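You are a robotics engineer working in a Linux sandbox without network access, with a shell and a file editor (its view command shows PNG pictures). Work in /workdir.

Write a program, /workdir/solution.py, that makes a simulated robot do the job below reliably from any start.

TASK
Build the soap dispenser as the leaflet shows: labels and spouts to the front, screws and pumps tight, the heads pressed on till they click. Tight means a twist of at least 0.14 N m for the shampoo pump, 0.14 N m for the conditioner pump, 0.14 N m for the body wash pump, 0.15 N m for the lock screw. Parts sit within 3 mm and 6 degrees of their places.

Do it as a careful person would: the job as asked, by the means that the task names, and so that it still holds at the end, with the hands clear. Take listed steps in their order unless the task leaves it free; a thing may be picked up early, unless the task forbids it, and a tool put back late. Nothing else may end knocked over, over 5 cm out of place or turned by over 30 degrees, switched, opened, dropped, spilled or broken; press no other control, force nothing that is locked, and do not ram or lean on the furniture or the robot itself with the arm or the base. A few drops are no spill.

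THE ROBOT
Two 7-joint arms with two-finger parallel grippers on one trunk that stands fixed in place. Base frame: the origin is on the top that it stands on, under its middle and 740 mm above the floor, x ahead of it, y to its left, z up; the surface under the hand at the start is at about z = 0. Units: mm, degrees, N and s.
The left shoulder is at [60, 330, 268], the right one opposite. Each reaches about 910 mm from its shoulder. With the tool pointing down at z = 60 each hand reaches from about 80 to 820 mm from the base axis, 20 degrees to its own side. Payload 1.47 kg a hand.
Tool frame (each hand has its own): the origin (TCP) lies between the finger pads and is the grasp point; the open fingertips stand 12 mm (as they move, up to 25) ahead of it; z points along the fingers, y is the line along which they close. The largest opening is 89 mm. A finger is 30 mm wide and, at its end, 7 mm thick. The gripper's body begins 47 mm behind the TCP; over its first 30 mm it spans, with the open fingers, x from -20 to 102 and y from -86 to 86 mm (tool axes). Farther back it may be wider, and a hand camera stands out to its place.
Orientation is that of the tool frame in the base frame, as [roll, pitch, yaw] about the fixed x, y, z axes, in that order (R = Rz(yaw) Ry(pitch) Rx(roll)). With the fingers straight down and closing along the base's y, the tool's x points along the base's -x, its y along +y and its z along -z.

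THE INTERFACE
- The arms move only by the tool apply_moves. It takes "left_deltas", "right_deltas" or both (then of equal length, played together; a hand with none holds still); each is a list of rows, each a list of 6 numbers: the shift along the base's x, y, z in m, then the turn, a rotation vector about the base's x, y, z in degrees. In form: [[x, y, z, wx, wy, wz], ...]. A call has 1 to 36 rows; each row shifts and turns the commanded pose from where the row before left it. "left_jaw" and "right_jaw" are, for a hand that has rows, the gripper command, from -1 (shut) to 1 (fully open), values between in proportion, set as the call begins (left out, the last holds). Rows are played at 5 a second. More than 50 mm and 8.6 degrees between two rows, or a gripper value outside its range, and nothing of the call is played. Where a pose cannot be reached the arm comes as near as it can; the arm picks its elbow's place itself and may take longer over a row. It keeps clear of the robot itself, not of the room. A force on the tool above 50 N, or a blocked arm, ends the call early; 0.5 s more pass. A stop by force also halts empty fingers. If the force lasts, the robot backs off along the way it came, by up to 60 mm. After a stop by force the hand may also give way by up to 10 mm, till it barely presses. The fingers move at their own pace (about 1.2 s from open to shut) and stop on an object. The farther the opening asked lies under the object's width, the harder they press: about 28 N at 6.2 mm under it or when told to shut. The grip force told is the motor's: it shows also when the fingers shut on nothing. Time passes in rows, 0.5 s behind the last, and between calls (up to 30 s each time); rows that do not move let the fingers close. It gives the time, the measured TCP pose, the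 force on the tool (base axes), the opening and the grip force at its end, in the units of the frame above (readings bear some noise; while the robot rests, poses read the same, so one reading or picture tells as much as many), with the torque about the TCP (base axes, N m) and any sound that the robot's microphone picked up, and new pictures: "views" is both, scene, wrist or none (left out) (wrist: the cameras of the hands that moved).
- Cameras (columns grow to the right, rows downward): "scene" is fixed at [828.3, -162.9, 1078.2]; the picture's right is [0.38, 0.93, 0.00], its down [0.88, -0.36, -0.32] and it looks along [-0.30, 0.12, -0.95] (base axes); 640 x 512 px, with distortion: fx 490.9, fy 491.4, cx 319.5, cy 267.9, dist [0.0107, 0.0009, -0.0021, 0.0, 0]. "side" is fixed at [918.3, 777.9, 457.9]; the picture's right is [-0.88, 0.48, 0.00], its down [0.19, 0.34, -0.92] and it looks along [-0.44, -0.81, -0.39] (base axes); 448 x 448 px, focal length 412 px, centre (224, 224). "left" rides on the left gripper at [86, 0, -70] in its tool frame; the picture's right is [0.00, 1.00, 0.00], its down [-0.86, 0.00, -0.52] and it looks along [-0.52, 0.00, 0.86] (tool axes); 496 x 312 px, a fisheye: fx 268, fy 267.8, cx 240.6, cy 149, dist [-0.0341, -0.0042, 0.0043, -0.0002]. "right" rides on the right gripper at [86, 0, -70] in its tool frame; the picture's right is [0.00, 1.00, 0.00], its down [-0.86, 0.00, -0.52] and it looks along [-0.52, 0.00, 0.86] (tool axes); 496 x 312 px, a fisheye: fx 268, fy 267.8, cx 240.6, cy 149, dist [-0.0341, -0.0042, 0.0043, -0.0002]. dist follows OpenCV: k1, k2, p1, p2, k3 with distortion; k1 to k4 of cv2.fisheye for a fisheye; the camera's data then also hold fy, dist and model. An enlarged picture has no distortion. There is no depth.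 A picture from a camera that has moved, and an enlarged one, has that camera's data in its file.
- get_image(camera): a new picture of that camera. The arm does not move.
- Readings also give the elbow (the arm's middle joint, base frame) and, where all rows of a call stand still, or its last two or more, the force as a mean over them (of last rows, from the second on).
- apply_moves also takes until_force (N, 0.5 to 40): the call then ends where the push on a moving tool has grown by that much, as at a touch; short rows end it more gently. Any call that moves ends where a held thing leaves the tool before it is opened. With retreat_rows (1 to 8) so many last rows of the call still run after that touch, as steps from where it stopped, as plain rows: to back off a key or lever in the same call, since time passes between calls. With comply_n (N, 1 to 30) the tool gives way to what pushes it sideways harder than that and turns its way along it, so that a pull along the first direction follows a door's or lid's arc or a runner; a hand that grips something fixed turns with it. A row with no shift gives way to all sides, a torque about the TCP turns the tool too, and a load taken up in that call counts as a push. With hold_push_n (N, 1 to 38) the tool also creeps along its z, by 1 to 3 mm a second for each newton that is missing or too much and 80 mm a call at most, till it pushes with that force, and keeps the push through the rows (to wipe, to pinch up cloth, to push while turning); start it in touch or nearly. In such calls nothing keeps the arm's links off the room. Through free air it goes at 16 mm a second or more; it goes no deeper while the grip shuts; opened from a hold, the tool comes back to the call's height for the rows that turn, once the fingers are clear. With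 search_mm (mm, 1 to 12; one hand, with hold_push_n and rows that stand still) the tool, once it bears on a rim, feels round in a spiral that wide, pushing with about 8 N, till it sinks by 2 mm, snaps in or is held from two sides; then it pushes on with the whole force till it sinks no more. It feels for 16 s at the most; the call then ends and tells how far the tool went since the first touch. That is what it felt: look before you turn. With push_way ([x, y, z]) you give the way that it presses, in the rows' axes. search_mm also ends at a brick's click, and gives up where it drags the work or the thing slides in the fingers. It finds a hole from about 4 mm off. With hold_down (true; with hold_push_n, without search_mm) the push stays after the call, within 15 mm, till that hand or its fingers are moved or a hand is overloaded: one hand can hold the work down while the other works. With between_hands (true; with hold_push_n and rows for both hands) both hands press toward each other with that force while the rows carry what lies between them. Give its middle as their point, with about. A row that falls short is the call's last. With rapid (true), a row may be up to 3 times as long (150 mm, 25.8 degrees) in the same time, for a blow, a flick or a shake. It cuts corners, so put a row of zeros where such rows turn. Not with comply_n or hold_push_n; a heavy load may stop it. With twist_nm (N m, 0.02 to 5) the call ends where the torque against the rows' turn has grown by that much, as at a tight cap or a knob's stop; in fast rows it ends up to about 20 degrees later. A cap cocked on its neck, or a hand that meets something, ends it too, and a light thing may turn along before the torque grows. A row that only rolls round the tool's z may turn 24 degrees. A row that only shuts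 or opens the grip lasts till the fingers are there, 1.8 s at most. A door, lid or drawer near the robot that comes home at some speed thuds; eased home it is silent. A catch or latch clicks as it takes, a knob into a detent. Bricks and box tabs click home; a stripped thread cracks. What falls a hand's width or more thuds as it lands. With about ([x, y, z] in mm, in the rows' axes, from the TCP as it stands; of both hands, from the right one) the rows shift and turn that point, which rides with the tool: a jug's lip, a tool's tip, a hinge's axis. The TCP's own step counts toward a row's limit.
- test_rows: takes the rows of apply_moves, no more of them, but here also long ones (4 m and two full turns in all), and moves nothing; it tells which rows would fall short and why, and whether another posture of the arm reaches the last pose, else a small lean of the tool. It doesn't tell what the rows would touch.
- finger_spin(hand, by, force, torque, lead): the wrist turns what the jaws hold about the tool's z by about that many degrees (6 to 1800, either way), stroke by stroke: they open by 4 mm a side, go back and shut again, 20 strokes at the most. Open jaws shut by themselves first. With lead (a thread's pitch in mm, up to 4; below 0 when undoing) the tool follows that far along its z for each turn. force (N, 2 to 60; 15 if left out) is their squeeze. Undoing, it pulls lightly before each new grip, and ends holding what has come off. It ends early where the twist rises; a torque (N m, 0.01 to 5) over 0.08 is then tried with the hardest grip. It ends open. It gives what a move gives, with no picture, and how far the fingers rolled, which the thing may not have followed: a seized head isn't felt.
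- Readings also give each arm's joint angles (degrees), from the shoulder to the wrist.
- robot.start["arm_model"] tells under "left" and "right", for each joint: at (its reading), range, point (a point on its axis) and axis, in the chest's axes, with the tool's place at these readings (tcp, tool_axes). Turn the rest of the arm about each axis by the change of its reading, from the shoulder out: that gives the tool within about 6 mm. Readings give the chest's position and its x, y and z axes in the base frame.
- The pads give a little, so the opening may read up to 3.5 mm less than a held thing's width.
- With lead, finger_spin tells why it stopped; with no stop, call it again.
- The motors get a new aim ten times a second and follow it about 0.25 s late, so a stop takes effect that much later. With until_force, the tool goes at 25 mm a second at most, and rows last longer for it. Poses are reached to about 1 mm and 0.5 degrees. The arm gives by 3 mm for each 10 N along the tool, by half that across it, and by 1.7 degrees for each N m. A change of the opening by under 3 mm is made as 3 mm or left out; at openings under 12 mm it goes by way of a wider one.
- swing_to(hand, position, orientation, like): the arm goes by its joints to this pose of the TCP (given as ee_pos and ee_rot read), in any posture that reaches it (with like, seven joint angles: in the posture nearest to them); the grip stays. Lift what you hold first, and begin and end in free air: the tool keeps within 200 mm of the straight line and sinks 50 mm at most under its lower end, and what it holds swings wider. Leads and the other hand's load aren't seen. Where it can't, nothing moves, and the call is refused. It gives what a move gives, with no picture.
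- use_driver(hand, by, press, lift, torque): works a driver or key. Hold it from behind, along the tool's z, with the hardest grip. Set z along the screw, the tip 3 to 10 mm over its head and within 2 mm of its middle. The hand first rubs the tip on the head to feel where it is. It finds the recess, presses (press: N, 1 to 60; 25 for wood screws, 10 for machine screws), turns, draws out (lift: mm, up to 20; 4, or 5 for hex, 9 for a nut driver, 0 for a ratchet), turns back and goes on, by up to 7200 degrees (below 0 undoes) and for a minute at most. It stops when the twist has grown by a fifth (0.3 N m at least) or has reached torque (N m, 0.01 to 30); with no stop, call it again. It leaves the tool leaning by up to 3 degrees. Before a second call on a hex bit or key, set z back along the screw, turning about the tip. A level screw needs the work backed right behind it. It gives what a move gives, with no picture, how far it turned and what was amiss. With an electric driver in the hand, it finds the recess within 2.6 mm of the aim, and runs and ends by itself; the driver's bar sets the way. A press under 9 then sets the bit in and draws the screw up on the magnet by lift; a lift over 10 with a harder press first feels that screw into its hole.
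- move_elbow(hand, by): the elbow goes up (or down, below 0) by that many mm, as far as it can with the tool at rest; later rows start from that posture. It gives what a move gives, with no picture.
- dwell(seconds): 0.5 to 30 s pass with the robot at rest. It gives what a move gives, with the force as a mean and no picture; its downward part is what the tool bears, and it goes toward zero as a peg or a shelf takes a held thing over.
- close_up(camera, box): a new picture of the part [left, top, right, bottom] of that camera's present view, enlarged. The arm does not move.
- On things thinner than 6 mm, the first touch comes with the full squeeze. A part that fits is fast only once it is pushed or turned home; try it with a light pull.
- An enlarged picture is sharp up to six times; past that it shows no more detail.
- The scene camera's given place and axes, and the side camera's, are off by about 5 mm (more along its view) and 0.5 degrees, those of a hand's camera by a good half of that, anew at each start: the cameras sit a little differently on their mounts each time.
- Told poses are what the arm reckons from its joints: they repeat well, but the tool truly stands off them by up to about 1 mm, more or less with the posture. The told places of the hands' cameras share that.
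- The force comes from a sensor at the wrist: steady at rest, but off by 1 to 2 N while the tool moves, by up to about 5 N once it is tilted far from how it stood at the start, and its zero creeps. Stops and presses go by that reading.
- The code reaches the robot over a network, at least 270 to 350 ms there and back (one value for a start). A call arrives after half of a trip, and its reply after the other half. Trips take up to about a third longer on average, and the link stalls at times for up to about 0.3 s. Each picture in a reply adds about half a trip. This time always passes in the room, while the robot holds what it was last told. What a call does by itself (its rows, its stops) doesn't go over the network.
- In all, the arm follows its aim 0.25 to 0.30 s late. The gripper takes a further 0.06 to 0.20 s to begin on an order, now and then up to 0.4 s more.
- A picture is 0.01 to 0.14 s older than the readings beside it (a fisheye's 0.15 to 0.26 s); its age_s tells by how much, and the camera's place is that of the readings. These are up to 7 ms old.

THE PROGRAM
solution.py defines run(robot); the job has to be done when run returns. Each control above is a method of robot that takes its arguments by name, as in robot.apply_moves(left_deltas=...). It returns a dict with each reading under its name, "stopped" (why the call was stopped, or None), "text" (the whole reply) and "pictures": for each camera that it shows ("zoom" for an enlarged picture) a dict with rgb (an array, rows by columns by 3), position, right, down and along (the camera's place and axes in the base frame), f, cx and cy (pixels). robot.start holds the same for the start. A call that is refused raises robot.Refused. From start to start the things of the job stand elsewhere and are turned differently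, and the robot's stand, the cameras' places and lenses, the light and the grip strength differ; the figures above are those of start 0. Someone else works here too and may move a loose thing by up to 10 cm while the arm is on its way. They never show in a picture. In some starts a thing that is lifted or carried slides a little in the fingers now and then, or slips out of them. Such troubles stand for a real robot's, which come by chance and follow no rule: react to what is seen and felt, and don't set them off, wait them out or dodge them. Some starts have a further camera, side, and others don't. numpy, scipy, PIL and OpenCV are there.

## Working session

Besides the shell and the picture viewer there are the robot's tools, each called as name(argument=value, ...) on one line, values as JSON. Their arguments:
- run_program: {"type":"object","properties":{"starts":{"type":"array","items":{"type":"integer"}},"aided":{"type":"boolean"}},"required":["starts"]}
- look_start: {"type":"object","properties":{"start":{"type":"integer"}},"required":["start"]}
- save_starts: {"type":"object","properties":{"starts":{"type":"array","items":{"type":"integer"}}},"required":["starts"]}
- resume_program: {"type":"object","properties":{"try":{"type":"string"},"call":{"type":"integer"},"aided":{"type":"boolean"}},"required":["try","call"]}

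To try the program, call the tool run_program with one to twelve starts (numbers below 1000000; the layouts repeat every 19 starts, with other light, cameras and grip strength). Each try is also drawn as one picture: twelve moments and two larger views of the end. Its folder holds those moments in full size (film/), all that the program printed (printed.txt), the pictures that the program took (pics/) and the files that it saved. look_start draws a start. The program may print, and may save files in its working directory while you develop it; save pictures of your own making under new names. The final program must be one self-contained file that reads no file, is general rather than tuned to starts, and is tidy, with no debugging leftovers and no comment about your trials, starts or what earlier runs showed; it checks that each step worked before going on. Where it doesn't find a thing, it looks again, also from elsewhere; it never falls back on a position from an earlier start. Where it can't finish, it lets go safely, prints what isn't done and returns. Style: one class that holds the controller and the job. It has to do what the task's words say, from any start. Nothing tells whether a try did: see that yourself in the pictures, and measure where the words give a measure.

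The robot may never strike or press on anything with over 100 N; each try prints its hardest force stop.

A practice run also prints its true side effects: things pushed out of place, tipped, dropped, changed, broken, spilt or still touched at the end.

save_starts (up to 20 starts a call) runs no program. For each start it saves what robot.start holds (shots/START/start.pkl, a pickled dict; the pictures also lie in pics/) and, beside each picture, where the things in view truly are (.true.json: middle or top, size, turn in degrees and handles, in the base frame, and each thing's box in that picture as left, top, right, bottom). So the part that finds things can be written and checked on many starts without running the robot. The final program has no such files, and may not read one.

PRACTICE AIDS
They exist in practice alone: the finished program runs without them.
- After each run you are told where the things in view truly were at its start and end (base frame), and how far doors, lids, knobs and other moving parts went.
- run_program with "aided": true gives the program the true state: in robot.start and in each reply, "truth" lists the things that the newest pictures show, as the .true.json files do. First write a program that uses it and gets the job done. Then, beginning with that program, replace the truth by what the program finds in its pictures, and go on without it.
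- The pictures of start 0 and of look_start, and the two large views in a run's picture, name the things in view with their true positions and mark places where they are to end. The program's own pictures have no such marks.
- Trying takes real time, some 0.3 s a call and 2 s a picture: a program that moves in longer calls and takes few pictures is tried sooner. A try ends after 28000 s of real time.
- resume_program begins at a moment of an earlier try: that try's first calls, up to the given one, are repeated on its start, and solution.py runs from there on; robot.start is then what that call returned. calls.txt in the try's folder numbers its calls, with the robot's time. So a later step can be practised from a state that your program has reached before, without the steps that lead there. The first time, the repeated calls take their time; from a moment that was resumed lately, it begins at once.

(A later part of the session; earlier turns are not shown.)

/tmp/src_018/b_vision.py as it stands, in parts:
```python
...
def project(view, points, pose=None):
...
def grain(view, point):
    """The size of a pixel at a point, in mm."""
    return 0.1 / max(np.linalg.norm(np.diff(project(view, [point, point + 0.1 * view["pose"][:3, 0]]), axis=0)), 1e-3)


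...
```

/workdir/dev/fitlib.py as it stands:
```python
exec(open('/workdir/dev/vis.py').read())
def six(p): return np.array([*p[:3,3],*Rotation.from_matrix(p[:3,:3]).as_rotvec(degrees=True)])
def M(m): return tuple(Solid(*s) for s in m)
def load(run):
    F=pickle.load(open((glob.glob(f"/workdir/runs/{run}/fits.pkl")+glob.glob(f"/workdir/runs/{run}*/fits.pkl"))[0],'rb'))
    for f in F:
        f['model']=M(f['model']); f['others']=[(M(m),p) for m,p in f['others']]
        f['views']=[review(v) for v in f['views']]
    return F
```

```bash
cd /workdir; cat src/b_vision.py | sed -n 1,215p
```

```text
# ---------------------------------------------------------------- solid models

# An upright prism with a rounded rectangle as its outline. Its kind is "body", "hole" or
# "mark" (an outline on a top).
Solid = namedtuple("Solid", "width depth radius low high x y kind", defaults=(0.0, 0.0, "body"))


def rod(diameter, low, high, x=0.0, y=0.0, kind="body"):
    return Solid(diameter, diameter, diameter / 2, low, high, x, y, kind)


@lru_cache(maxsize=None)
def outline(solid, step):
    """Points round a solid's outline, about step apart, and their outward normals."""
    points, normals = [], []
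    half = np.array([solid.width, solid.depth]) / 2 - solid.radius
    corners = half * np.array([[1, 1], [-1, 1], [-1, -1], [1, -1]])
    for k in range(4):
        count = max(1, round(solid.radius * math.pi / 2 / step))
        angles = (k + (np.arange(count) + 0.5) / count) * math.pi / 2
        arc = np.stack([np.cos(angles), np.sin(angles)], 1)
        points.append(corners[k] + solid.radius * arc)
        normals.append(arc)
        side = corners[(k + 1) % 4] - corners[k]
        count = round(np.linalg.norm(side) / step)
        points.append(corners[k] + np.outer((np.arange(count) + 0.5) / max(count, 1), side))
        facing = np.array([math.cos((k + 1) * math.pi / 2), math.sin((k + 1) * math.pi / 2)])
        points[-1] = points[-1] + solid.radius * facing
        normals.append(np.tile(facing, (count, 1)))
    return np.vstack(points) + [solid.x, solid.y], np.vstack(normals)


@lru_cache(maxsize=None)
def surface(model):
    """Points all over a model."""
    points = []
    for solid in model:
        if solid.kind == "body":
            rim, middle = outline(solid, 4.0)[0], np.array([solid.x, solid.y])
            rings = [(rim, z) for z in np.linspace(solid.low, solid.high, math.ceil((solid.high - solid.low) / 12) + 1)]
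            rings += [(middle + share * (rim[::2] - middle), z) for share in (0.3, 0.65) for z in (solid.low, solid.high)]
            points += [np.column_stack([ring, np.full(len(ring), z)]) for ring, z in rings]
    return np.vstack(points)


def extent(solid, directions):
    """How far a solid's outline extends along each of these level directions."""
    half = np.array([solid.width, solid.depth]) / 2 - solid.radius
    return np.abs(directions) @ half + solid.radius + directions @ [solid.x, solid.y]


def widened(solid, by):
    return solid._replace(width=solid.width + 2 * by, depth=solid.depth + 2 * by, radius=max(solid.radius + by, 0.1))


def grown(model, by):
    return tuple(widened(solid, by)._replace(low=solid.low - by, high=solid.high + by) for solid in model)


MAP = (1800, 3200)  # cells of half a mm, from the base forward and to both sides


def cells(points):
    return np.round(2 * points[:, :2] + [0, MAP[1] / 2]).astype(np.int32)


def relief(things, margin):
    """A map of how high the things (models and poses) reach, each widened by a margin."""
    blocks = []
    for model, pose in things:
        for solid in model:
            solid = widened(solid, margin if solid.kind == "body" else -margin)
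            if solid.kind != "mark" and min(solid.width, solid.depth) > 1:
                rim = outline(solid, 2.0)[0]
                points = apply(pose, np.vstack([np.insert(rim, 2, z, 1) for z in (solid.low, solid.high)]))
                low, high = points[:, 2].min(), points[:, 2].max()
                blocks.append((high, high if solid.kind == "body" else low, cv2.convexHull(cells(points)[:, ::-1])))
    heights = np.zeros(MAP, np.float32)
    for _, level, hull in sorted(blocks, key=lambda block: block[0]):
        cv2.fillConvexPoly(heights, hull, level)
    return heights


def ground(heights, points):
    """The heights of a relief under points."""
    return heights[tuple(np.clip(cells(points), 0, np.array(MAP) - 1).T)]


def headroom(heights, points):
    return points[:, 2] - ground(heights, points)


COMPASS = np.array([[math.cos(k * math.pi / 8), math.sin(k * math.pi / 8)] for k in range(16)])
FACES = np.vstack([np.column_stack([COMPASS, np.zeros(16)]), [[0, 0, 1], [0, 0, -1]]])


@lru_cache(maxsize=None)
def reaches(solid):
    """How far a solid extends toward each of the faces."""
    return np.append(extent(solid, COMPASS), [solid.high, -solid.low])


def hidden(model, points, eye):
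    """Which points the model's solids hide from the eye (all in the model's frame)."""
    start, rate = points @ FACES.T, (eye - points) @ FACES.T
    nearest = np.minimum(start.min(0, initial=np.inf), FACES @ eye)
    model = [solid for solid in model if (nearest < reaches(solid) + 0.25).all()]
    rate = np.where(np.abs(rate) < 1e-9, 1e-9, rate)

    def passage(solid, growth):
        cross = (reaches(solid) + growth - start) / rate
        return np.where(rate < 0, cross, 0).max(1, initial=0), np.where(rate > 0, cross, 1).min(1, initial=1)

    holes = [passage(solid, 0.25) for solid in model if solid.kind == "hole"]
    result = np.zeros(len(points), bool)
    for solid in model:
        if solid.kind == "body":
            enter, leave = passage(solid, -0.35)
            result |= np.all([enter < leave, *((first > enter) | (last < leave) for first, last in holes)], 0)
    return result


def contour(model, eye, step):
    """Points on the model's edges, their tangents, and whether the eye sees them."""
    points, tangents = [], []
    for solid in model:
        rim, normals = outline(solid, step)
        for z in {solid.high, solid.low}:
            points.append(np.column_stack([rim, np.full(len(rim), z)]))
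            tangents.append(np.column_stack([-normals[:, 1], normals[:, 0], np.zeros(len(rim))]))
        if solid.kind == "body" and solid.high - solid.low > 5:
            angles = np.radians(np.arange(0.5, 360))
            round_ = np.stack([np.cos(angles), np.sin(angles)], 1)
            facing = round_ @ eye[:2] - extent(solid, round_) > 0
            half = np.array([solid.width, solid.depth]) / 2 - solid.radius
            count = round((solid.high - solid.low) / step)
            heights = solid.low + (np.arange(count) + 0.5) / max(count, 1) * (solid.high - solid.low)
            for normal in round_[facing != np.roll(facing, 1)]:
                foot = np.sign(normal) * half + solid.radius * normal + [solid.x, solid.y]
                points.append(np.column_stack([np.tile(foot, (count, 1)), heights]))
                tangents.append(np.tile([0.0, 0.0, 1.0], (count, 1)))
    points = np.vstack(points)
    return points, np.vstack(tangents), ~hidden(model, points, eye)


# ---------------------------------------------------------------- pictures

def camera_pose(picture):
    pose = np.eye(4)
    pose[:3] = np.column_stack([picture[k] for k in ("right", "down", "along", "position")])
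    pose[:3, :3] = Rotation.from_matrix(pose[:3, :3]).as_matrix()
    return pose


def make_view(picture, mount, screens=()):
    """A picture with its camera's pose, corrected by mount. Screens: (model, pose) in its way."""
    told = camera_pose(picture)
    image = cv2.GaussianBlur(picture["rgb"].astype(np.float32), (0, 0), 0.9)
    noise = float(np.quantile(np.sqrt((np.diff(image, axis=1) ** 2).mean(2)), 0.4))
    return dict(picture, told=told, pose=told @ mount, image=image, noise=noise, screens=list(screens), fields={})


def shrunk(picture, factor):
    """An enlarged picture with fewer pixels, and so with less noise."""
    if factor >= 1:
        return picture
    rgb = cv2.resize(picture["rgb"].astype(np.float32), None, fx=factor, fy=factor, interpolation=cv2.INTER_AREA)
    return dict(picture, rgb=rgb, f=picture["f"] * factor, fy=picture.get("fy", picture["f"]) * factor,
                **{key: (picture[key] + 0.5) * factor - 0.5 for key in ("cx", "cy")})


def project(view, points, pose=None):
    local = apply(inv(view["pose"] if pose is None else pose), points)
    x, y, z = local[..., 0], local[..., 1], local[..., 2]
    if view.get("model") == "fisheye":
        radius = np.hypot(x, y) + 1e-9
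        angle = np.arctan2(radius, z)
        scale = angle * np.polyval(np.append(view["dist"][::-1], 1), angle ** 2) / radius
        x, y = x * scale, y * scale
    else:
        x, y = x / np.maximum(z, 1e-3), y / np.maximum(z, 1e-3)
        if view.get("model") == "radial":
            k1, k2, p1, p2, k3 = view["dist"]
            r2 = x * x + y * y
            gain = 1 + r2 * (k1 + r2 * (k2 + r2 * k3))
            x, y = (x * gain + 2 * p1 * x * y + p2 * (r2 + 2 * x * x),
                    y * gain + 2 * p2 * x * y + p1 * (r2 + 2 * y * y))
    return np.stack([view["cx"] + view["f"] * x, view["cy"] + view.get("fy", view["f"]) * y], -1)


def sample(image, pixels):
    pixels = np.asarray(pixels, np.float32)
    grid = pixels.reshape(len(pixels), -1, 2)
    values = cv2.remap(image, grid, None, cv2.INTER_LINEAR, borderMode=cv2.BORDER_REPLICATE)
    return values.reshape(pixels.shape[:-1] + image.shape[2:])


def in_sight(view, points, others=()):
    pixels = project(view, points)
    seen = ((pixels > 3) & (pixels < np.array(view["image"].shape[1::-1]) - 4)).all(-1)
    for model, pose in view["screens"] + list(others):
        back = inv(pose)
        seen[seen] = ~hidden(model, apply(back, points[seen]), apply(back, view["pose"][:3, 3]))
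    return seen


def grain(view, point):
    """The size of a pixel at a point, in mm."""
    return 0.1 / max(np.linalg.norm(np.diff(project(view, [point, point + 0.1 * view["pose"][:3, 0]]), axis=0)), 1e-3)


def visible_edges(view, model, pose, step, others=()):
    """The model's edge points that a view shows, with their pixels and normals in the picture."""
    points, tangents, seen = contour(model, apply(inv(pose), view["pose"][:3, 3]), step)
```

```bash
cd /workdir; cat > /tmp/tipv.py <<'E'
exec(open('/workdir/dev/fitlib.py').read())
ims=[]
for r in('152','153','156','157','161','168'):
    F=[f for f in load('019_start'+r) if f['tag']=='held key']
    for f in F[:2]:
        v=f['views'][0]; p=f['start']; px=project(v,p[None,:3,3],v['pose'])[0] if False else None
        px=project(v,np.array([p[:3,3]]),v['pose'])[0]; h=int(14/grain(v,p[:3,3]))
        im=np.clip(v['rgb'][...,::-1],0,255).astype(np.uint8); im=cv2.copyMakeBorder(im,h,h,h,h,0); x,y=int(px[0])+h,int(px[1])+h
        c=cv2.resize(im[y-h:y+h,x-h:x+h],(300,300),interpolation=cv2.INTER_CUBIC); cv2.circle(c,(150,150),2,(0,0,255),-1); ims.append(c)
cv2.imwrite('/tmp/m.jpg',np.vstack([np.hstack(ims[i:i+4]) for i in(0,4,8)]))
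E
python3 /tmp/tipv.py
```

```text
(no output)
```

```bash
cd /workdir; ls; wc -l src/*.py dev/*.py; cat build.sh; cat mk.sh
```

```text
__pycache__
build.sh
dev
lg.sh
lq.sh
mk.sh
mont.py
old_src
pics
pv.py
runs
shots
solution.py
src
start0
tab.py
    81 src/a_geom.py
   379 src/b_vision.py
   206 src/c_parts.py
   149 src/d_search.py
   996 src/e_robot.py
    16 dev/b1.py
    20 dev/b2.py
    27 dev/b3.py
    28 dev/b4.py
    31 dev/b5.py
    35 dev/b6.py
    12 dev/b7.py
    15 dev/b8.py
     9 dev/c1.py
     9 dev/c2.py
    26 dev/col.py
    18 dev/e1.py
    21 dev/e2.py
     8 dev/e3.py
    18 dev/e4.py
    28 dev/ends.py
    25 dev/ends2.py
     9 dev/fitlib.py
    20 dev/fl.py
    11 dev/h1.py
    91 dev/harness.py
    16 dev/m1.py
    33 dev/m2.py
    37 dev/m3.py
    29 dev/m4.py
    20 dev/mc.py
    18 dev/meas.py
   110 dev/mock.py
    15 dev/moved.py
    10 dev/pk.py
    18 dev/reach.py
    19 dev/s1.py
    12 dev/s2.py
    28 dev/s3.py
     5 dev/s4.py
    16 dev/s5.py
     7 dev/s6.py
    12 dev/sc1.py
    24 dev/scenes.py
    15 dev/sp.py
    12 dev/t1.py
    89 dev/t10.py
    18 dev/t2.py
    60 dev/t3.py
     8 dev/t4.py
    38 dev/t5.py
    38 dev/t6.py
    40 dev/t7.py
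    13 dev/t8.py
    41 dev/t9.py
    10 dev/truth.py
    44 dev/vis.py
    81 dev/xlib.py
  3224 total
#!/bin/bash
# ./build.sh            final program;  ./build.sh dev/tN.py   with harness and test script
cd /workdir
if [ -z "$1" ]; then cat src/*.py > solution.py; else cat src/*.py dev/harness.py "$1" > solution.py; fi
python3 -m py_compile solution.py && (python3 -m pyflakes solution.py 2>/dev/null | grep -v "imported but\|redefinition" | head; true)
#!/bin/bash
cd /workdir; export OMP_NUM_THREADS=1; (timeout 550 python3 dev/mock.py 0 2 3 6 8 9 10 11 12 13 > /tmp/o0 2>&1 & timeout 550 python3 dev/mock.py 1 4 5 7 14 15 16 17 18 > /tmp/o1 2>&1; wait); sort -n /tmp/o0 /tmp/o1 | cut -c1-260
```

```bash
cd /workdir; cat src/e_robot.py | sed -n 1,520p
```

```text
# ---------------------------------------------------------------- the controller and the job

ATTEMPTS, ROUNDS = 3, 3  # tries of a step in a row, and how often it comes up
CRUISE = 140.0            # the hands cross the table above the tallest loose part
SURE, CLEAR = 0.45, 0.68  # the agreement at which a fit counts, and at which one view is enough
TIGHT, FIRM = 0.24, 0.18  # the twist that screws and pumps get, and the least that will do, N m
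DOWN = [0, 0, -1]

# Heights in the stand's frame: a screw's tip and a pump's foot as they meet the thread, and tight.
SCREW_SET, SCREW_TIGHT = 109.5, 103.0
PUMP_SET, PUMP_TIGHT = 27.0, 18.5
SCREW_LEAD, PUMP_LEAD = 1.0, 3.0
SOCKET = 10.0  # how deep a stem goes into its head

# Places to try round a seat, the likeliest first: a camera tells less along its view (x) than across.
PECKS = sorted(((i + j / 2, 0.87 * j, 0) for i, j in product(range(-5, 6), repeat=2)),
               key=lambda spot: math.hypot(spot[0] + 0.2, 1.6 * spot[1]))[:23]

# Grip: the part's pose in the tool's frame. It came from origin and goes to place: a pose in the
# frame of the target that it is mounted on or, with no target, a pose at which it is set aside.
Load = namedtuple("Load", "hand name grip width origin target place")

# The steps of one stage may be done in any order.
Step = namedtuple("Step", "stage what part action")


class Failed(Exception):
    """A step did not work."""


class Stuck(Failed):
    """A step did not work, though all things are where they are known to be."""


class Builder:
    def __init__(self, robot):
        self.robot = robot
        self.state = robot.start
        self.lenses = robot.start["pictures"]
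        self.mounts = {camera: np.eye(4) for camera in ("scene", *SIDES)}
        self.tools = {hand: self.reading(hand) for hand in SIDES}  # steadier than single readings
        self.tint = None
        self.places = {}   # the pose of every known thing that is not in a hand or on the stand
        self.mounted = {}  # the poses of the mounted parts in the stand's frame
        self.load = None
        self.clicked = False

    # ---- moving

    def call(self, control, **arguments):
        reply = getattr(self.robot, control)(**arguments)
        if "left_ee_pos" in reply:
            self.state = reply
        self.clicked |= bool(re.search("snap|click", str(reply.get("heard"))))
        return reply

    def reading(self, hand):
        pose = shift(*self.state[f"{hand}_ee_pos"])
        pose[:3, :3] = Rotation.from_euler("xyz", self.state[f"{hand}_ee_rot"], degrees=True).as_matrix()
        return pose

    def gap(self, hand):
        return self.state[f"{hand}_finger_gap"]

    def play(self, hand, rows, opening=None, **options):
        """Plays rows (mm and degrees) in as many calls as it takes; tells whether all were played."""
        aim = self.tools[hand]
        for row in rows:
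            aim = shift(*(aim[:3, 3] + row[:3])) @ turn(*row[3:]) @ shift(*-aim[:3, 3]) @ aim
        rows = (np.array(rows) / [1000, 1000, 1000, 1, 1, 1]).tolist()
        if opening is not None:
            options[f"{hand}_jaw"] = float(np.clip(opening / 44.5 - 1, -1, 1))
        for first in range(0, len(rows), 36):
            stopped = self.call("apply_moves", **{f"{hand}_deltas": rows[first:first + 36]}, **options)["stopped"]
            if stopped:
                break
        self.tools[hand] = self.reading(hand) if stopped or differ(aim, self.reading(hand), 1.8, 0.8) else aim
        if self.load and opening is None and not self.grips(self.load.hand, self.load.width):
            name, near = self.load.name, apart(self.held()[1], self.destination()) < 20
            self.places[name], self.load = self.destination() if near else self.load.origin, None
            raise Failed(f"the {name} slipped out of the fingers")
        return not stopped

    def grips(self, hand, width):
        return abs(self.gap(hand) - width) <= (2 if width < 8 else 4)

    def move(self, hand, *poses, step=40.0, rate=8.4, rest=2, **options):
        """Goes through the poses in straight lines and rests."""
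        rows, start = [], self.tools[hand]
        for pose in poses:
            way = pose[:3, 3] - start[:3, 3]
            twist = Rotation.from_matrix(pose[:3, :3] @ start[:3, :3].T).as_rotvec(degrees=True)
            count = max(1, math.ceil(max(np.linalg.norm(way) / step, np.linalg.norm(twist) / rate)))
            rows += [np.append(way, twist) / count] * count
            start = pose
        return self.play(hand, rows + [np.zeros(6)] * rest, **options)

    def reach(self, hand, *poses, **options):
        """Goes through free air to the last of the poses, and makes sure that it got there."""
        for way in (poses, poses[-1:]):
            if not self.move(hand, *way, **options):
                raise Failed(f"the {hand} hand was stopped: {self.state['stopped']}")
            if not differ(self.tools[hand], poses[-1], 1, 0.5):
                return
        raise Failed(f"the {hand} hand does not reach {poses[-1][:3, 3].round()}")

    def rise(self, hand, height, step=12.0, **options):
        return self.move(hand, shift(z=height) @ self.tools[hand], step=step, rest=0, **options)

    def lower(self, hand, goal, force=4.0, step=1.5, beyond=2.0):
        """Goes down to a pose and a little farther, till it touches; gives how far above it that was."""
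        self.move(hand, shift(z=-beyond) @ goal, step=step, rest=1, until_force=force)
        return self.reading(hand)[2, 3] - goal[2, 3]

    def peck(self, hand, goal, spot, lift):
        """Goes up a little and down again to a spot beside the goal; gives how far above it that touched."""
        aim, height = shift(*apply(turn(z=tool_yaw(goal)), spot)) @ goal, self.tools[hand][2, 3] + lift
        self.move(hand, shift(z=lift) @ self.tools[hand], shift(z=height - aim[2, 3]) @ aim, step=3, rest=1)
        return self.lower(hand, aim, 3, step=1.0)

    def press(self, hand, force):
        self.move(hand, shift(z=-34) @ self.tools[hand], step=1.2, until_force=force)
        self.note("click", force, self.state.get("heard"))

    def jaws(self, hand, opening):
        self.play(hand, np.zeros((3, 6)), opening)

    def travel(self, hand, goal, opening=None, stay_high=False):
        """Goes to a pose over everything in the way, with the other arm aside."""
        for other in SIDES:
            if other != hand:
                self.park(other)
        self.cross(hand, goal, opening, stay_high)

    def berth(self, hand):
        return shift(330, 540 * SIDES[hand], 330) @ downward(38 * SIDES[hand])

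    def park(self, hand):
        """Takes a hand aside, and unwinds its arm if that has flipped over."""
        if differ(self.tools[hand], self.berth(hand), 30, 20):
            self.cross(hand, self.berth(hand), stay_high=True)
        if np.abs(np.subtract(self.state[f"{hand}_joint angles"], POSTURE)).max() > 110:
            self.call("swing_to", hand=hand, position=self.state[f"{hand}_ee_pos"],
                      orientation=self.state[f"{hand}_ee_rot"], like=POSTURE)
            self.tools[hand] = self.reading(hand)

    def cross(self, hand, goal, opening=None, stay_high=False):
        """Goes up, over and down to a pose, turning the way that suits the wrist."""
        self.raise_elbow(hand)
        start = self.tools[hand]
        wound = SIDES[hand] * self.state[f"{hand}_joint angles"][6]
        wound += wrap(wrist_turn(hand, start) - wound)
        spin = wrist_turn(hand, goal) - wound + wrap(bearing(hand, goal) - bearing(hand, start))
        lean = Rotation.from_matrix(start[:3, :3].T @ (turn(z=-spin) @ goal)[:3, :3]).as_rotvec(degrees=True)
        count = max(1, math.ceil(max(apart(start, goal) / 39, (abs(spin) + np.linalg.norm(lean)) / 8.2)))
        poses = []
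        for share in np.linspace(0, 1, count + 1):
            pose = turn(z=share * spin) @ start @ turn(*(share * lean))
            pose[:3, 3] = start[:3, 3] + share * (goal[:3, 3] - start[:3, 3])
            poses.append(pose)
        needs = self.safe_heights(hand, poses, opening, CRUISE if apart(start, goal) > 90 else 0)
        for pose, need in zip(poses, np.minimum(np.maximum.accumulate(needs), np.maximum.accumulate(needs[::-1])[::-1])):
            pose[2, 3] = need
        self.reach(hand, *poses, *([] if stay_high else [goal]), step=48, opening=opening)

    def raise_elbow(self, hand):
        """Keeps the elbow over the arm's line, or the shoulder would wind itself up."""
        aside = apply(turn(z=-bearing(hand, self.tools[hand])), self.state[f"{hand}_elbow"] - shoulder(hand))[1]
        if abs(aside) > 85:
            self.call("move_elbow", hand=hand, by=100)
            self.tools[hand] = self.reading(hand)

    def safe_heights(self, hand, poses, opening, lowest):
        """For each pose the TCP's height at which the hand and its load pass over the things nearby."""
        local = [surface(gripper(round(gap))) for gap in (self.gap(hand), opening) if gap is not None]
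        margin = 15
        if self.load and self.load.hand == hand:
            local, margin = [*local, apply(self.load.grip, surface(model_of(self.load.name)))], 30
        near, broad = (relief(self.obstacles(), by) for by in (25, 60))
        heights = []
        for pose in poses:
            points = apply(pose, np.vstack(local))
            heights.append(pose[2, 3] + max(0, margin - headroom(near, points).min(), lowest - points[:, 2].min(),
                                            60 - headroom(broad, arm_line(hand, pose)).min()))
        return np.array(heights)

    # ---- what is where

    def pose_of(self, name):
        return self.places["stand"] @ self.mounted[name] if name in self.mounted else self.places[name]

    def world(self, *without):
        """The known things outside the hands as models and poses."""
        return [(model_of(name), self.pose_of(name)) for name in (*self.places, *self.mounted) if name not in without]

    def looks(self, name):
        """The model that a thing is fitted by, and what it stands for: the stand goes with its large parts."""
        parts = [part for part in self.mounted if name == "stand" and kind_of(part) in ("flask", "yoke")]
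        model = model_of(name)
        for part in parts:
            x, y, z = self.mounted[part][:3, 3].round(1)
            model += tuple(solid._replace(x=solid.x + x, y=solid.y + y, low=solid.low + z, high=solid.high + z)
                           for solid in model_of(part))
        return model, [name, *parts]

    def on_tray(self, point):
        return any((np.abs(apply(inv(self.places[tray]), point)[:2]) < (137, 132)).all()
                   for tray in TRAYS if tray in self.places)

    def obstacles(self, without=None):
        """The known things, and the room behind and beside the trays, which the hands leave alone."""
        things = self.world(without)
        if all(tray in self.places for tray in TRAYS):
            (back, _), (right, left) = self.area(*TRAYS, margin=25)
            behind = tuple(Solid(28, left - right, 1, 0, 40 * k, 14 - 28 * k, (left + right) / 2) for k in range(1, 8))
            beside = tuple(Solid(500, 200, 1, 0, 120, 100, y) for y in (right - 105, left + 105))
            things.append((behind + beside, shift(back)))
        return things

    def area(self, *names, margin):
        """The bounds in x and in y of some things."""
        points = np.vstack([apply(self.pose_of(name), surface(model_of(name))) for name in names])
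        return tuple(zip(points.min(0)[:2] - margin, points.max(0)[:2] + margin))

    def nearer_hand(self, pose):
        return "left" if pose[1, 3] > 0 else "right"

    # ---- seeing

    def look(self, camera, *things, margin):
        """A view that shows the things (models and poses) and a margin round them as large as it can."""
        points = np.vstack([apply(pose, surface(grown(model, margin))) for model, pose in things])
        lens = self.lenses[camera]
        told = self.tools[camera] @ CAMERA if camera in SIDES else camera_pose(lens)
        pixels = project(lens, points, told @ self.mounts[camera])
        size = np.array(lens["rgb"].shape[1::-1])
        low, high = np.clip(pixels.min(0), 0, size), np.clip(pixels.max(0), 0, size)
        if camera in SIDES and (high - low).max() > size[1]:
            picture = self.call("get_image", camera=camera)["pictures"][camera]
        else:
            half = np.maximum((high - low) / 2, size[0] / 12)
            middle = np.clip((low + high) / 2, half, size - half)
            box = [int(round(value)) for value in (*(middle - half), *(middle + half))]
            picture = self.call("close_up", camera=camera, box=box)["pictures"]["zoom"]
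            picture = shrunk(picture, np.linalg.norm(points.mean(0) - told[:3, 3]) / picture["f"] / 0.12)
        if camera not in SIDES:
            return make_view(picture, self.mounts[camera])
        self.tools[camera] = camera_pose(picture) @ inv(CAMERA)
        hand = grown(gripper(round(self.gap(camera)))[:-2], 1.2)
        return make_view(picture, self.mounts[camera], [(hand, self.tools[camera])])

    def look_from(self, hand, yaw, ahead, height, model, pose, margin):
        """A view of a thing from the side toward yaw, with the tool so far that way and so high."""
        points = apply(pose, surface(model))
        middle = (points.min(0) + points.max(0)) / 2
        arm = apply(flat(*middle, yaw), [ahead, 0, 0])[:2] - shoulder(hand)[:2]
        place = shoulder(hand)[:2] + arm * min(1, 655 / np.linalg.norm(arm))
        self.travel(hand, shift(*place, height) @ downward(yaw), stay_high=True)
        return self.look(hand, (model, pose), margin=margin)

    def overview(self):
        """The table as the scene camera sees it with both arms aside, in three enlarged views."""
        for hand in SIDES:
            self.park(hand)
        return [self.look("scene", ((Solid(420, 400, 1, 0, 100),), shift(510, y)), margin=0) for y in (-340, 0, 340)]

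    def scout(self, area):
        """An area of the table as the hand cameras see it from high above."""
        (back, front), (right, left) = area
        views = []
        for y in np.linspace(right + 90, left - 90, math.ceil((left - right) / 240)):
            pose = shift((back + front) / 2, y)
            views.append(self.look_from(self.nearer_hand(pose), 0, 90, 290, RIM, pose, 100))
        return views

    def find(self, views, name, part, area):
        """The best place for a thing in the views, and how well they bear it out."""
        model, fits = self.looks(name)[0], []
        if name in TRAYS:
            frames = [frame for each in search(views, part, area, self.tint, 3) for frame in turned(each, 90)]
        elif upright(part.posture):
            frames = search(views, part, area, self.tint, 7)
        else:
            frames = [each for each in search(views, part, area, self.tint, 25)
                      if any(in_sight(view, apply(each, [[0, 0, part.level]]), self.world(name))[0] for view in views)]
            frames = [frame for each in frames[:5] or [shift()] for frame in turned(each, 180)]
        frames = [flat(*frame[:2, 3], part.floor * self.on_tray(frame[:3, 3]), yaw_of(frame)) for frame in frames]
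        if name in self.places and upright(self.places[name]) == upright(part.posture):
            frames.append(self.places[name] @ inv(part.posture))
        for frame in frames:
            if name in FIXTURES:
                pose, score = fit(views, model, frame, (4, 4, 9, 0, 0, 1.5), step=2.0)
                pose = flat(*pose[:2, 3], 0, yaw_of(pose))
            elif upright(part.posture):
                pose, score = fit(views, model, frame, (4.5, 4.5, 0, 0, 0, 4 * bool(part.period)), step=1.5)
            else:
                pose, score = fit(views, model, frame @ part.posture, (6, 6, 0, 0, 6, 5), step=1.5, pivot=frame)
            if part.colour:
                score *= min(1, colour_share(views, part, pose, self.tint) / 0.3)
            fits.append((pose, score * self.vacant(name, pose)))
        self.note("find", name, fits)
        return best_of(fits)

    def vacant(self, name, pose):
        """Whether no other thing of its like is known to lie at this pose."""
        like = FIXTURES if name in FIXTURES else ("stand", *LONG_PARTS)
        return name not in like or all(apart(self.places[other], pose) > (150 if name in FIXTURES else 30)
                                       for other in like if other != name and other in self.places)

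    def locate(self, views, name):
        """Finds a thing in the views, first on the trays; tells whether it did."""
        searches = [] if name in FIXTURES else [(PARTS[name], self.area(*TRAYS, margin=0))]
        searches += [(parts[name], TABLE) for parts in (PARTS, FALLEN) if name in parts]
        pose, score = None, 0
        for part, area in searches:
            if score < CLEAR and (found := self.find(views, name, part, area))[1] > score + 0.04:
                pose, score = found
        if score > SURE:
            self.places[name] = pose
        return score > SURE

    def seek(self, views, name):
        """Finds a thing in the views or else with the hand cameras."""
        if not self.locate(views, name) and not self.locate(self.scout(((330, 690), (-540, 540))), name):
            raise Failed(f"the {name} is not to be found")

    def survey(self):
        """Finds everything but the screws, and how the cameras sit."""
        views = self.overview()
        for name in FIXTURES:
            self.seek(views, name)
        self.calibrate("scene", FIXTURES, [views], 9)
        rough, self.tint = self.places["stand"], table_tint(views, self.places["stand"])
        for hand in SIDES:
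            stand = self.places["stand"]
            close = [self.look_from(hand, bearing(hand, stand) + spin, 40, height, STAND, stand, 10)
                     for spin, height in ((-115, 175), (-40, 215), (40, 165), (115, 190))]
            self.places["stand"] = fit(close, STAND, stand, (24, 24, 0, 0, 0, 3), step=3.0)[0]
            self.calibrate(hand, ["stand"], [[view] for view in close], 8)
        correction = self.places["stand"] @ inv(rough)
        for view in views:
            view["pose"] = correction @ view["pose"]
        self.mounts["scene"] = inv(views[0]["told"]) @ views[0]["pose"]
        for name in TRAYS:
            self.places[name] = correction @ self.places[name]
        for name in PARTS:
            if name not in FIXTURES:
                self.seek(views, name)

    def calibrate(self, camera, names, groups, span):
        """Finds how a camera sits from things on the table; each group of views is from one place."""
        for spans, step in (((span, span, span, 0, 0, 1), 2.0), ((1, 1, 1, 0, 0, 0.5), 1.0)):
            sightings = []
            for name in names:
                model, seen = model_of(name), []
                for views in groups:
                    pose = fit(views, model, self.places[name], spans, step=step)[0]
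                    view = max(views, key=lambda each: len(visible_edges(each, model, pose, 8.0)[0]))
                    seen.append((view, refine(views, model, pose, pose, (2, 2, 2, 1, 1, 1))))
                sightings.append((model, seen))
            self.mounts[camera], poses = calibrate(sightings)
            self.places.update(zip(names, poses))
            for view in sum(groups, []):
                view["pose"] = view["told"] @ self.mounts[camera]
        scores = [agreement(views, STAND, self.places["stand"]) for views in groups]
        self.note("calibrated", camera, self.mounts[camera], self.places["stand"], scores)
        if min(scores) < SURE:
            raise Failed(f"the {camera} camera does not show the stand where it was")

    def note(self, *arguments):
        pass

    def find_screws(self):
        """Finds the screws that are not yet mounted, standing or lying."""
        for name in SCREWS:
            self.places.pop(name, None)
        missing, found = [name for name in SCREWS if name not in self.mounted], []
        block, area = apply(self.places["pump tray"], [*BLOCK, 17]), self.area(*FIXTURES, margin=45)
        from_above = partial(self.scout, self.area(*TRAYS, margin=0))
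        for views, reach in ((self.overview, 70), (self.overview, 1000), (from_above, 70), (from_above, 1000)):
            spots = dark_spots(views(), area, block, reach, self.world(), self.tint)
            for spot in spots[(np.abs(apply(inv(self.places["stand"]), spots))[:, :2] > (112, 56)).any(1)][:5]:
                if all(apart(shift(*spot), pose @ shift(z=12)) > 15 for pose in found):
                    pose, score = self.inspect(spot)
                    if score > SURE:
                        found.append(pose)
                    self.places.update(zip(missing, sorted(found, key=lean_of)))
                    if len(found) == len(missing):
                        return
        raise Failed("a screw is not to be found")

    def inspect(self, spot):
        """The pose of a screw on the floor near a spot as seen from two sides, and how well it is borne out."""
        spot = shift(*spot[:2], TRAY_FLOOR * self.on_tray(spot))
        hand = self.nearer_hand(shift(y=100) @ spot)
        views = [self.look_from(hand, bearing(hand, spot) + spin, 10, 75, (rod(60, 0, 26),), spot, 4) for spin in (-60, 60)]
        if apart(spot, self.places["pump tray"]) < 170:
            self.measure(views, "pump tray", (4, 4, 0, 0, 0, 0.3))
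        pose, score = fit_screw(views, spot, self.world())
        self.note("inspect", pose, score)
        return pose, score

    def view_round(self, name, pose):
        """A part's pose near this one as seen from two sides, and how well it is borne out."""
        model, others, is_round = model_of(name), self.world(name), HANDLING[kind_of(name)].period == 30
        if upright(pose):
            pivot = flat(*apply(pose, [0, 0, model[-1].high]), yaw_of(pose))
            tilt, spin, slack, starts = 3, 5 * (not is_round), 4, [pose]
        else:
            pivot = flat(*apply(pose @ inv(LYING[kind_of(name)]), [0, 0, 20]), heading(pose[:, 2]))
            tilt, spin, slack, starts = 6, 5, 4 * (not is_round), [pose]
            if not is_round:  # a flask may lie on an edge, or the other way round
                starts = [pose @ shift(z=52.7) @ turn(x=flip) @ turn(z=roll) @ shift(z=-52.7)
                          for flip in (0, 180) for roll in (0, -12, 12)]
        hand, top = self.nearer_hand(pivot), apply(pose, surface(model))[:, 2].max()
        views = [self.look_from(hand, bearing(hand, pivot) + side, 35, top + 75, model, pose, 20) for side in (-55, 55)]
        poses = [fit(views, model, start, (12, 12, 12, 0, tilt, spin), others, 2.0, pivot)[0] for start in starts]
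        poses = [refine(views, model, each, pivot, (2, 2, 2, slack, 4, spin), others) for each in poses]
        return best_of((each, agreement(views, model, each, others)) for each in poses)

    def examine(self, name):
        """Measures a part from two sides, in case it is higher, lower or more aslant than was thought."""
        pose = self.places[name]
        if name in SCREWS and pose[2, 3] < 50:
            pose, score = self.inspect(apply(self.places.pop(name), [0, 0, 12]))
        else:
            pose, score = self.view_round(name, pose)
            self.note("examined", name, pose, score)
            if lean_of(pose) < 1.5:
                pose = flat(*pose[:3, 3], yaw_of(pose))
        if score < SURE:
            raise Failed(f"the {name} is not where it should be")
        self.places[name] = pose

    def face_front(self, name):
        """Turns a flask's known pose so that its front is the side with the label."""
        hand = self.nearer_hand(self.places[name])
        *faces, last = sorted(turned(self.places[name], 90), key=lambda pose: pose[0, 1])
        for pose in faces:
            view = self.look_from(hand, yaw_of(pose) - 90, 45, 185, FLASK, pose, 10)
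            pose, score = fit([view], FLASK, pose, (8, 8, 0, 0, 0, 4), self.world(name))
            if score < SURE:
                raise Failed(f"the {name} is not where it was")
            if shows_label(view, pose):
                break
        else:
            pose = last
        self.places[name] = pose

    def measure(self, views, name, spans):
        """Corrects a thing's known pose if the views show it near there; tells how well they do."""
        model, names = self.looks(name)
        others = self.world(*names) + ([self.held()] if self.load else [])
        pose, score = fit(views, model, self.pose_of(name), spans, others, max(1.0, max(spans[:3]) / 7))
        if score > SURE and name in self.mounted:
            self.mounted[name] = inv(self.places["stand"]) @ pose
        elif score > SURE:
            self.places[name] = pose
        return score

    def expect(self, views, name, spans):
        if self.measure(views, name, spans) < SURE:
            raise Failed(f"the {name} is not where it should be")

    def check_load(self, view, widely):
        """Measures how the held part sits in the fingers, where it may have slid."""
        hand, name, grip, width = self.load[:4]
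        model, pose, others = model_of(name), self.tools[hand] @ grip, self.world()
        pads = flat(*apply(self.tools[hand], [0, 0, fingertip(width) - 5]), tool_yaw(self.tools[hand]))
        if kind_of(name) == "head":  # it may turn between the pads
            pose = fit([view], model, pose, (0.5, 0.5, 0, 0, 0, 25), others)[0]
        snug = (1.0, 0.5, 0.15, 0.4, 0.6, 0.5)
        pose, score = fit([view], model, pose, snug, others, pivot=pads)
        steps = [(0, 0, z, 0, tilt, 0) for z in (0, -12, -24) for tilt in (0, -12, 12)] if widely else [np.zeros(6)]
        slid, better = best_of(fit([view], model, stepped(pose, pads, step), (2, 0.4, 6, 0.3, 6, 0.3), others, 1.2, pads)
                               for step in steps)
        if name not in SCREWS and better > max(score + 0.08, CLEAR) and differ(pose, slid, 1.5, 2.5):
            self.note("slid", name, inv(pose) @ slid, score, better)
            pose, score = slid, better
        # Most parts sit in the fingers just as they were measured before, unless they clearly moved.
        moved = np.linalg.norm(apply(pose - self.tools[hand] @ grip, surface(model)), axis=1).max()
        self.note("moved", round(moved, 1))
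        if score > SURE and (moved > 2.8 or name in SCREWS):
            self.load = self.load._replace(grip=inv(self.tools[hand]) @ pose)

    # ---- planning

    def reliefs(self, without=None):
        return [relief(self.obstacles(without), margin) for margin in (0.4, 3.5, 55)]

    def strains(self, name, options, poses, reliefs):
        """For each hand and hold, the least strain with the part at one of the poses, and that pose."""
        rise = min(HANDLING[kind_of(name)].depth, 109 if kind_of(name) == "pump" else 21) + 35
        table = np.array([[strain(hand, pose @ hold.pose, hold.opening, rise, reliefs) for pose in poses]
                          for hand, hold in options])
        return table.min(1), [poses[index] for index in table.argmin(1)]

    def ease(self, name, pose, reliefs):
        """The least strain with which a part at this pose can be gripped."""
        options = [(hand, hold) for hand in SIDES for hold in holds(kind_of(name))]
        return self.strains(name, options, turned(pose, HANDLING[kind_of(name)].period), reliefs)[0].min()

    def hemmed_in(self, name):
        return name in self.places and self.ease(name, self.places[name], self.reliefs(name)) == np.inf

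    def spare_places(self, name):
        """Poses on free floor in and between the trays at which a part may be set aside; each with its equals."""
        kind, near, places = kind_of(name), relief(self.world(name), 22), []
        period = HANDLING[kind].period
        for x, y in product(*(np.arange(low, high, 38) for low, high in self.area(*TRAYS, margin=-35))):
            spot = shift(x, y, TRAY_FLOOR * self.on_tray((x, y, 0)))
            postures = [turned(pose, period) for pose in turned(spot, 30)[:period // 30] if kind != "pump"]
            if not upright(self.places[name]) or name in SCREWS:
                postures += [[pose @ LYING[kind]] for pose in turned(spot, 30)]
            places += [poses for poses in postures
                       if ground(near, apply(poses[0], surface(model_of(name)))).max() <= spot[2, 3] + 1]
        return places
```

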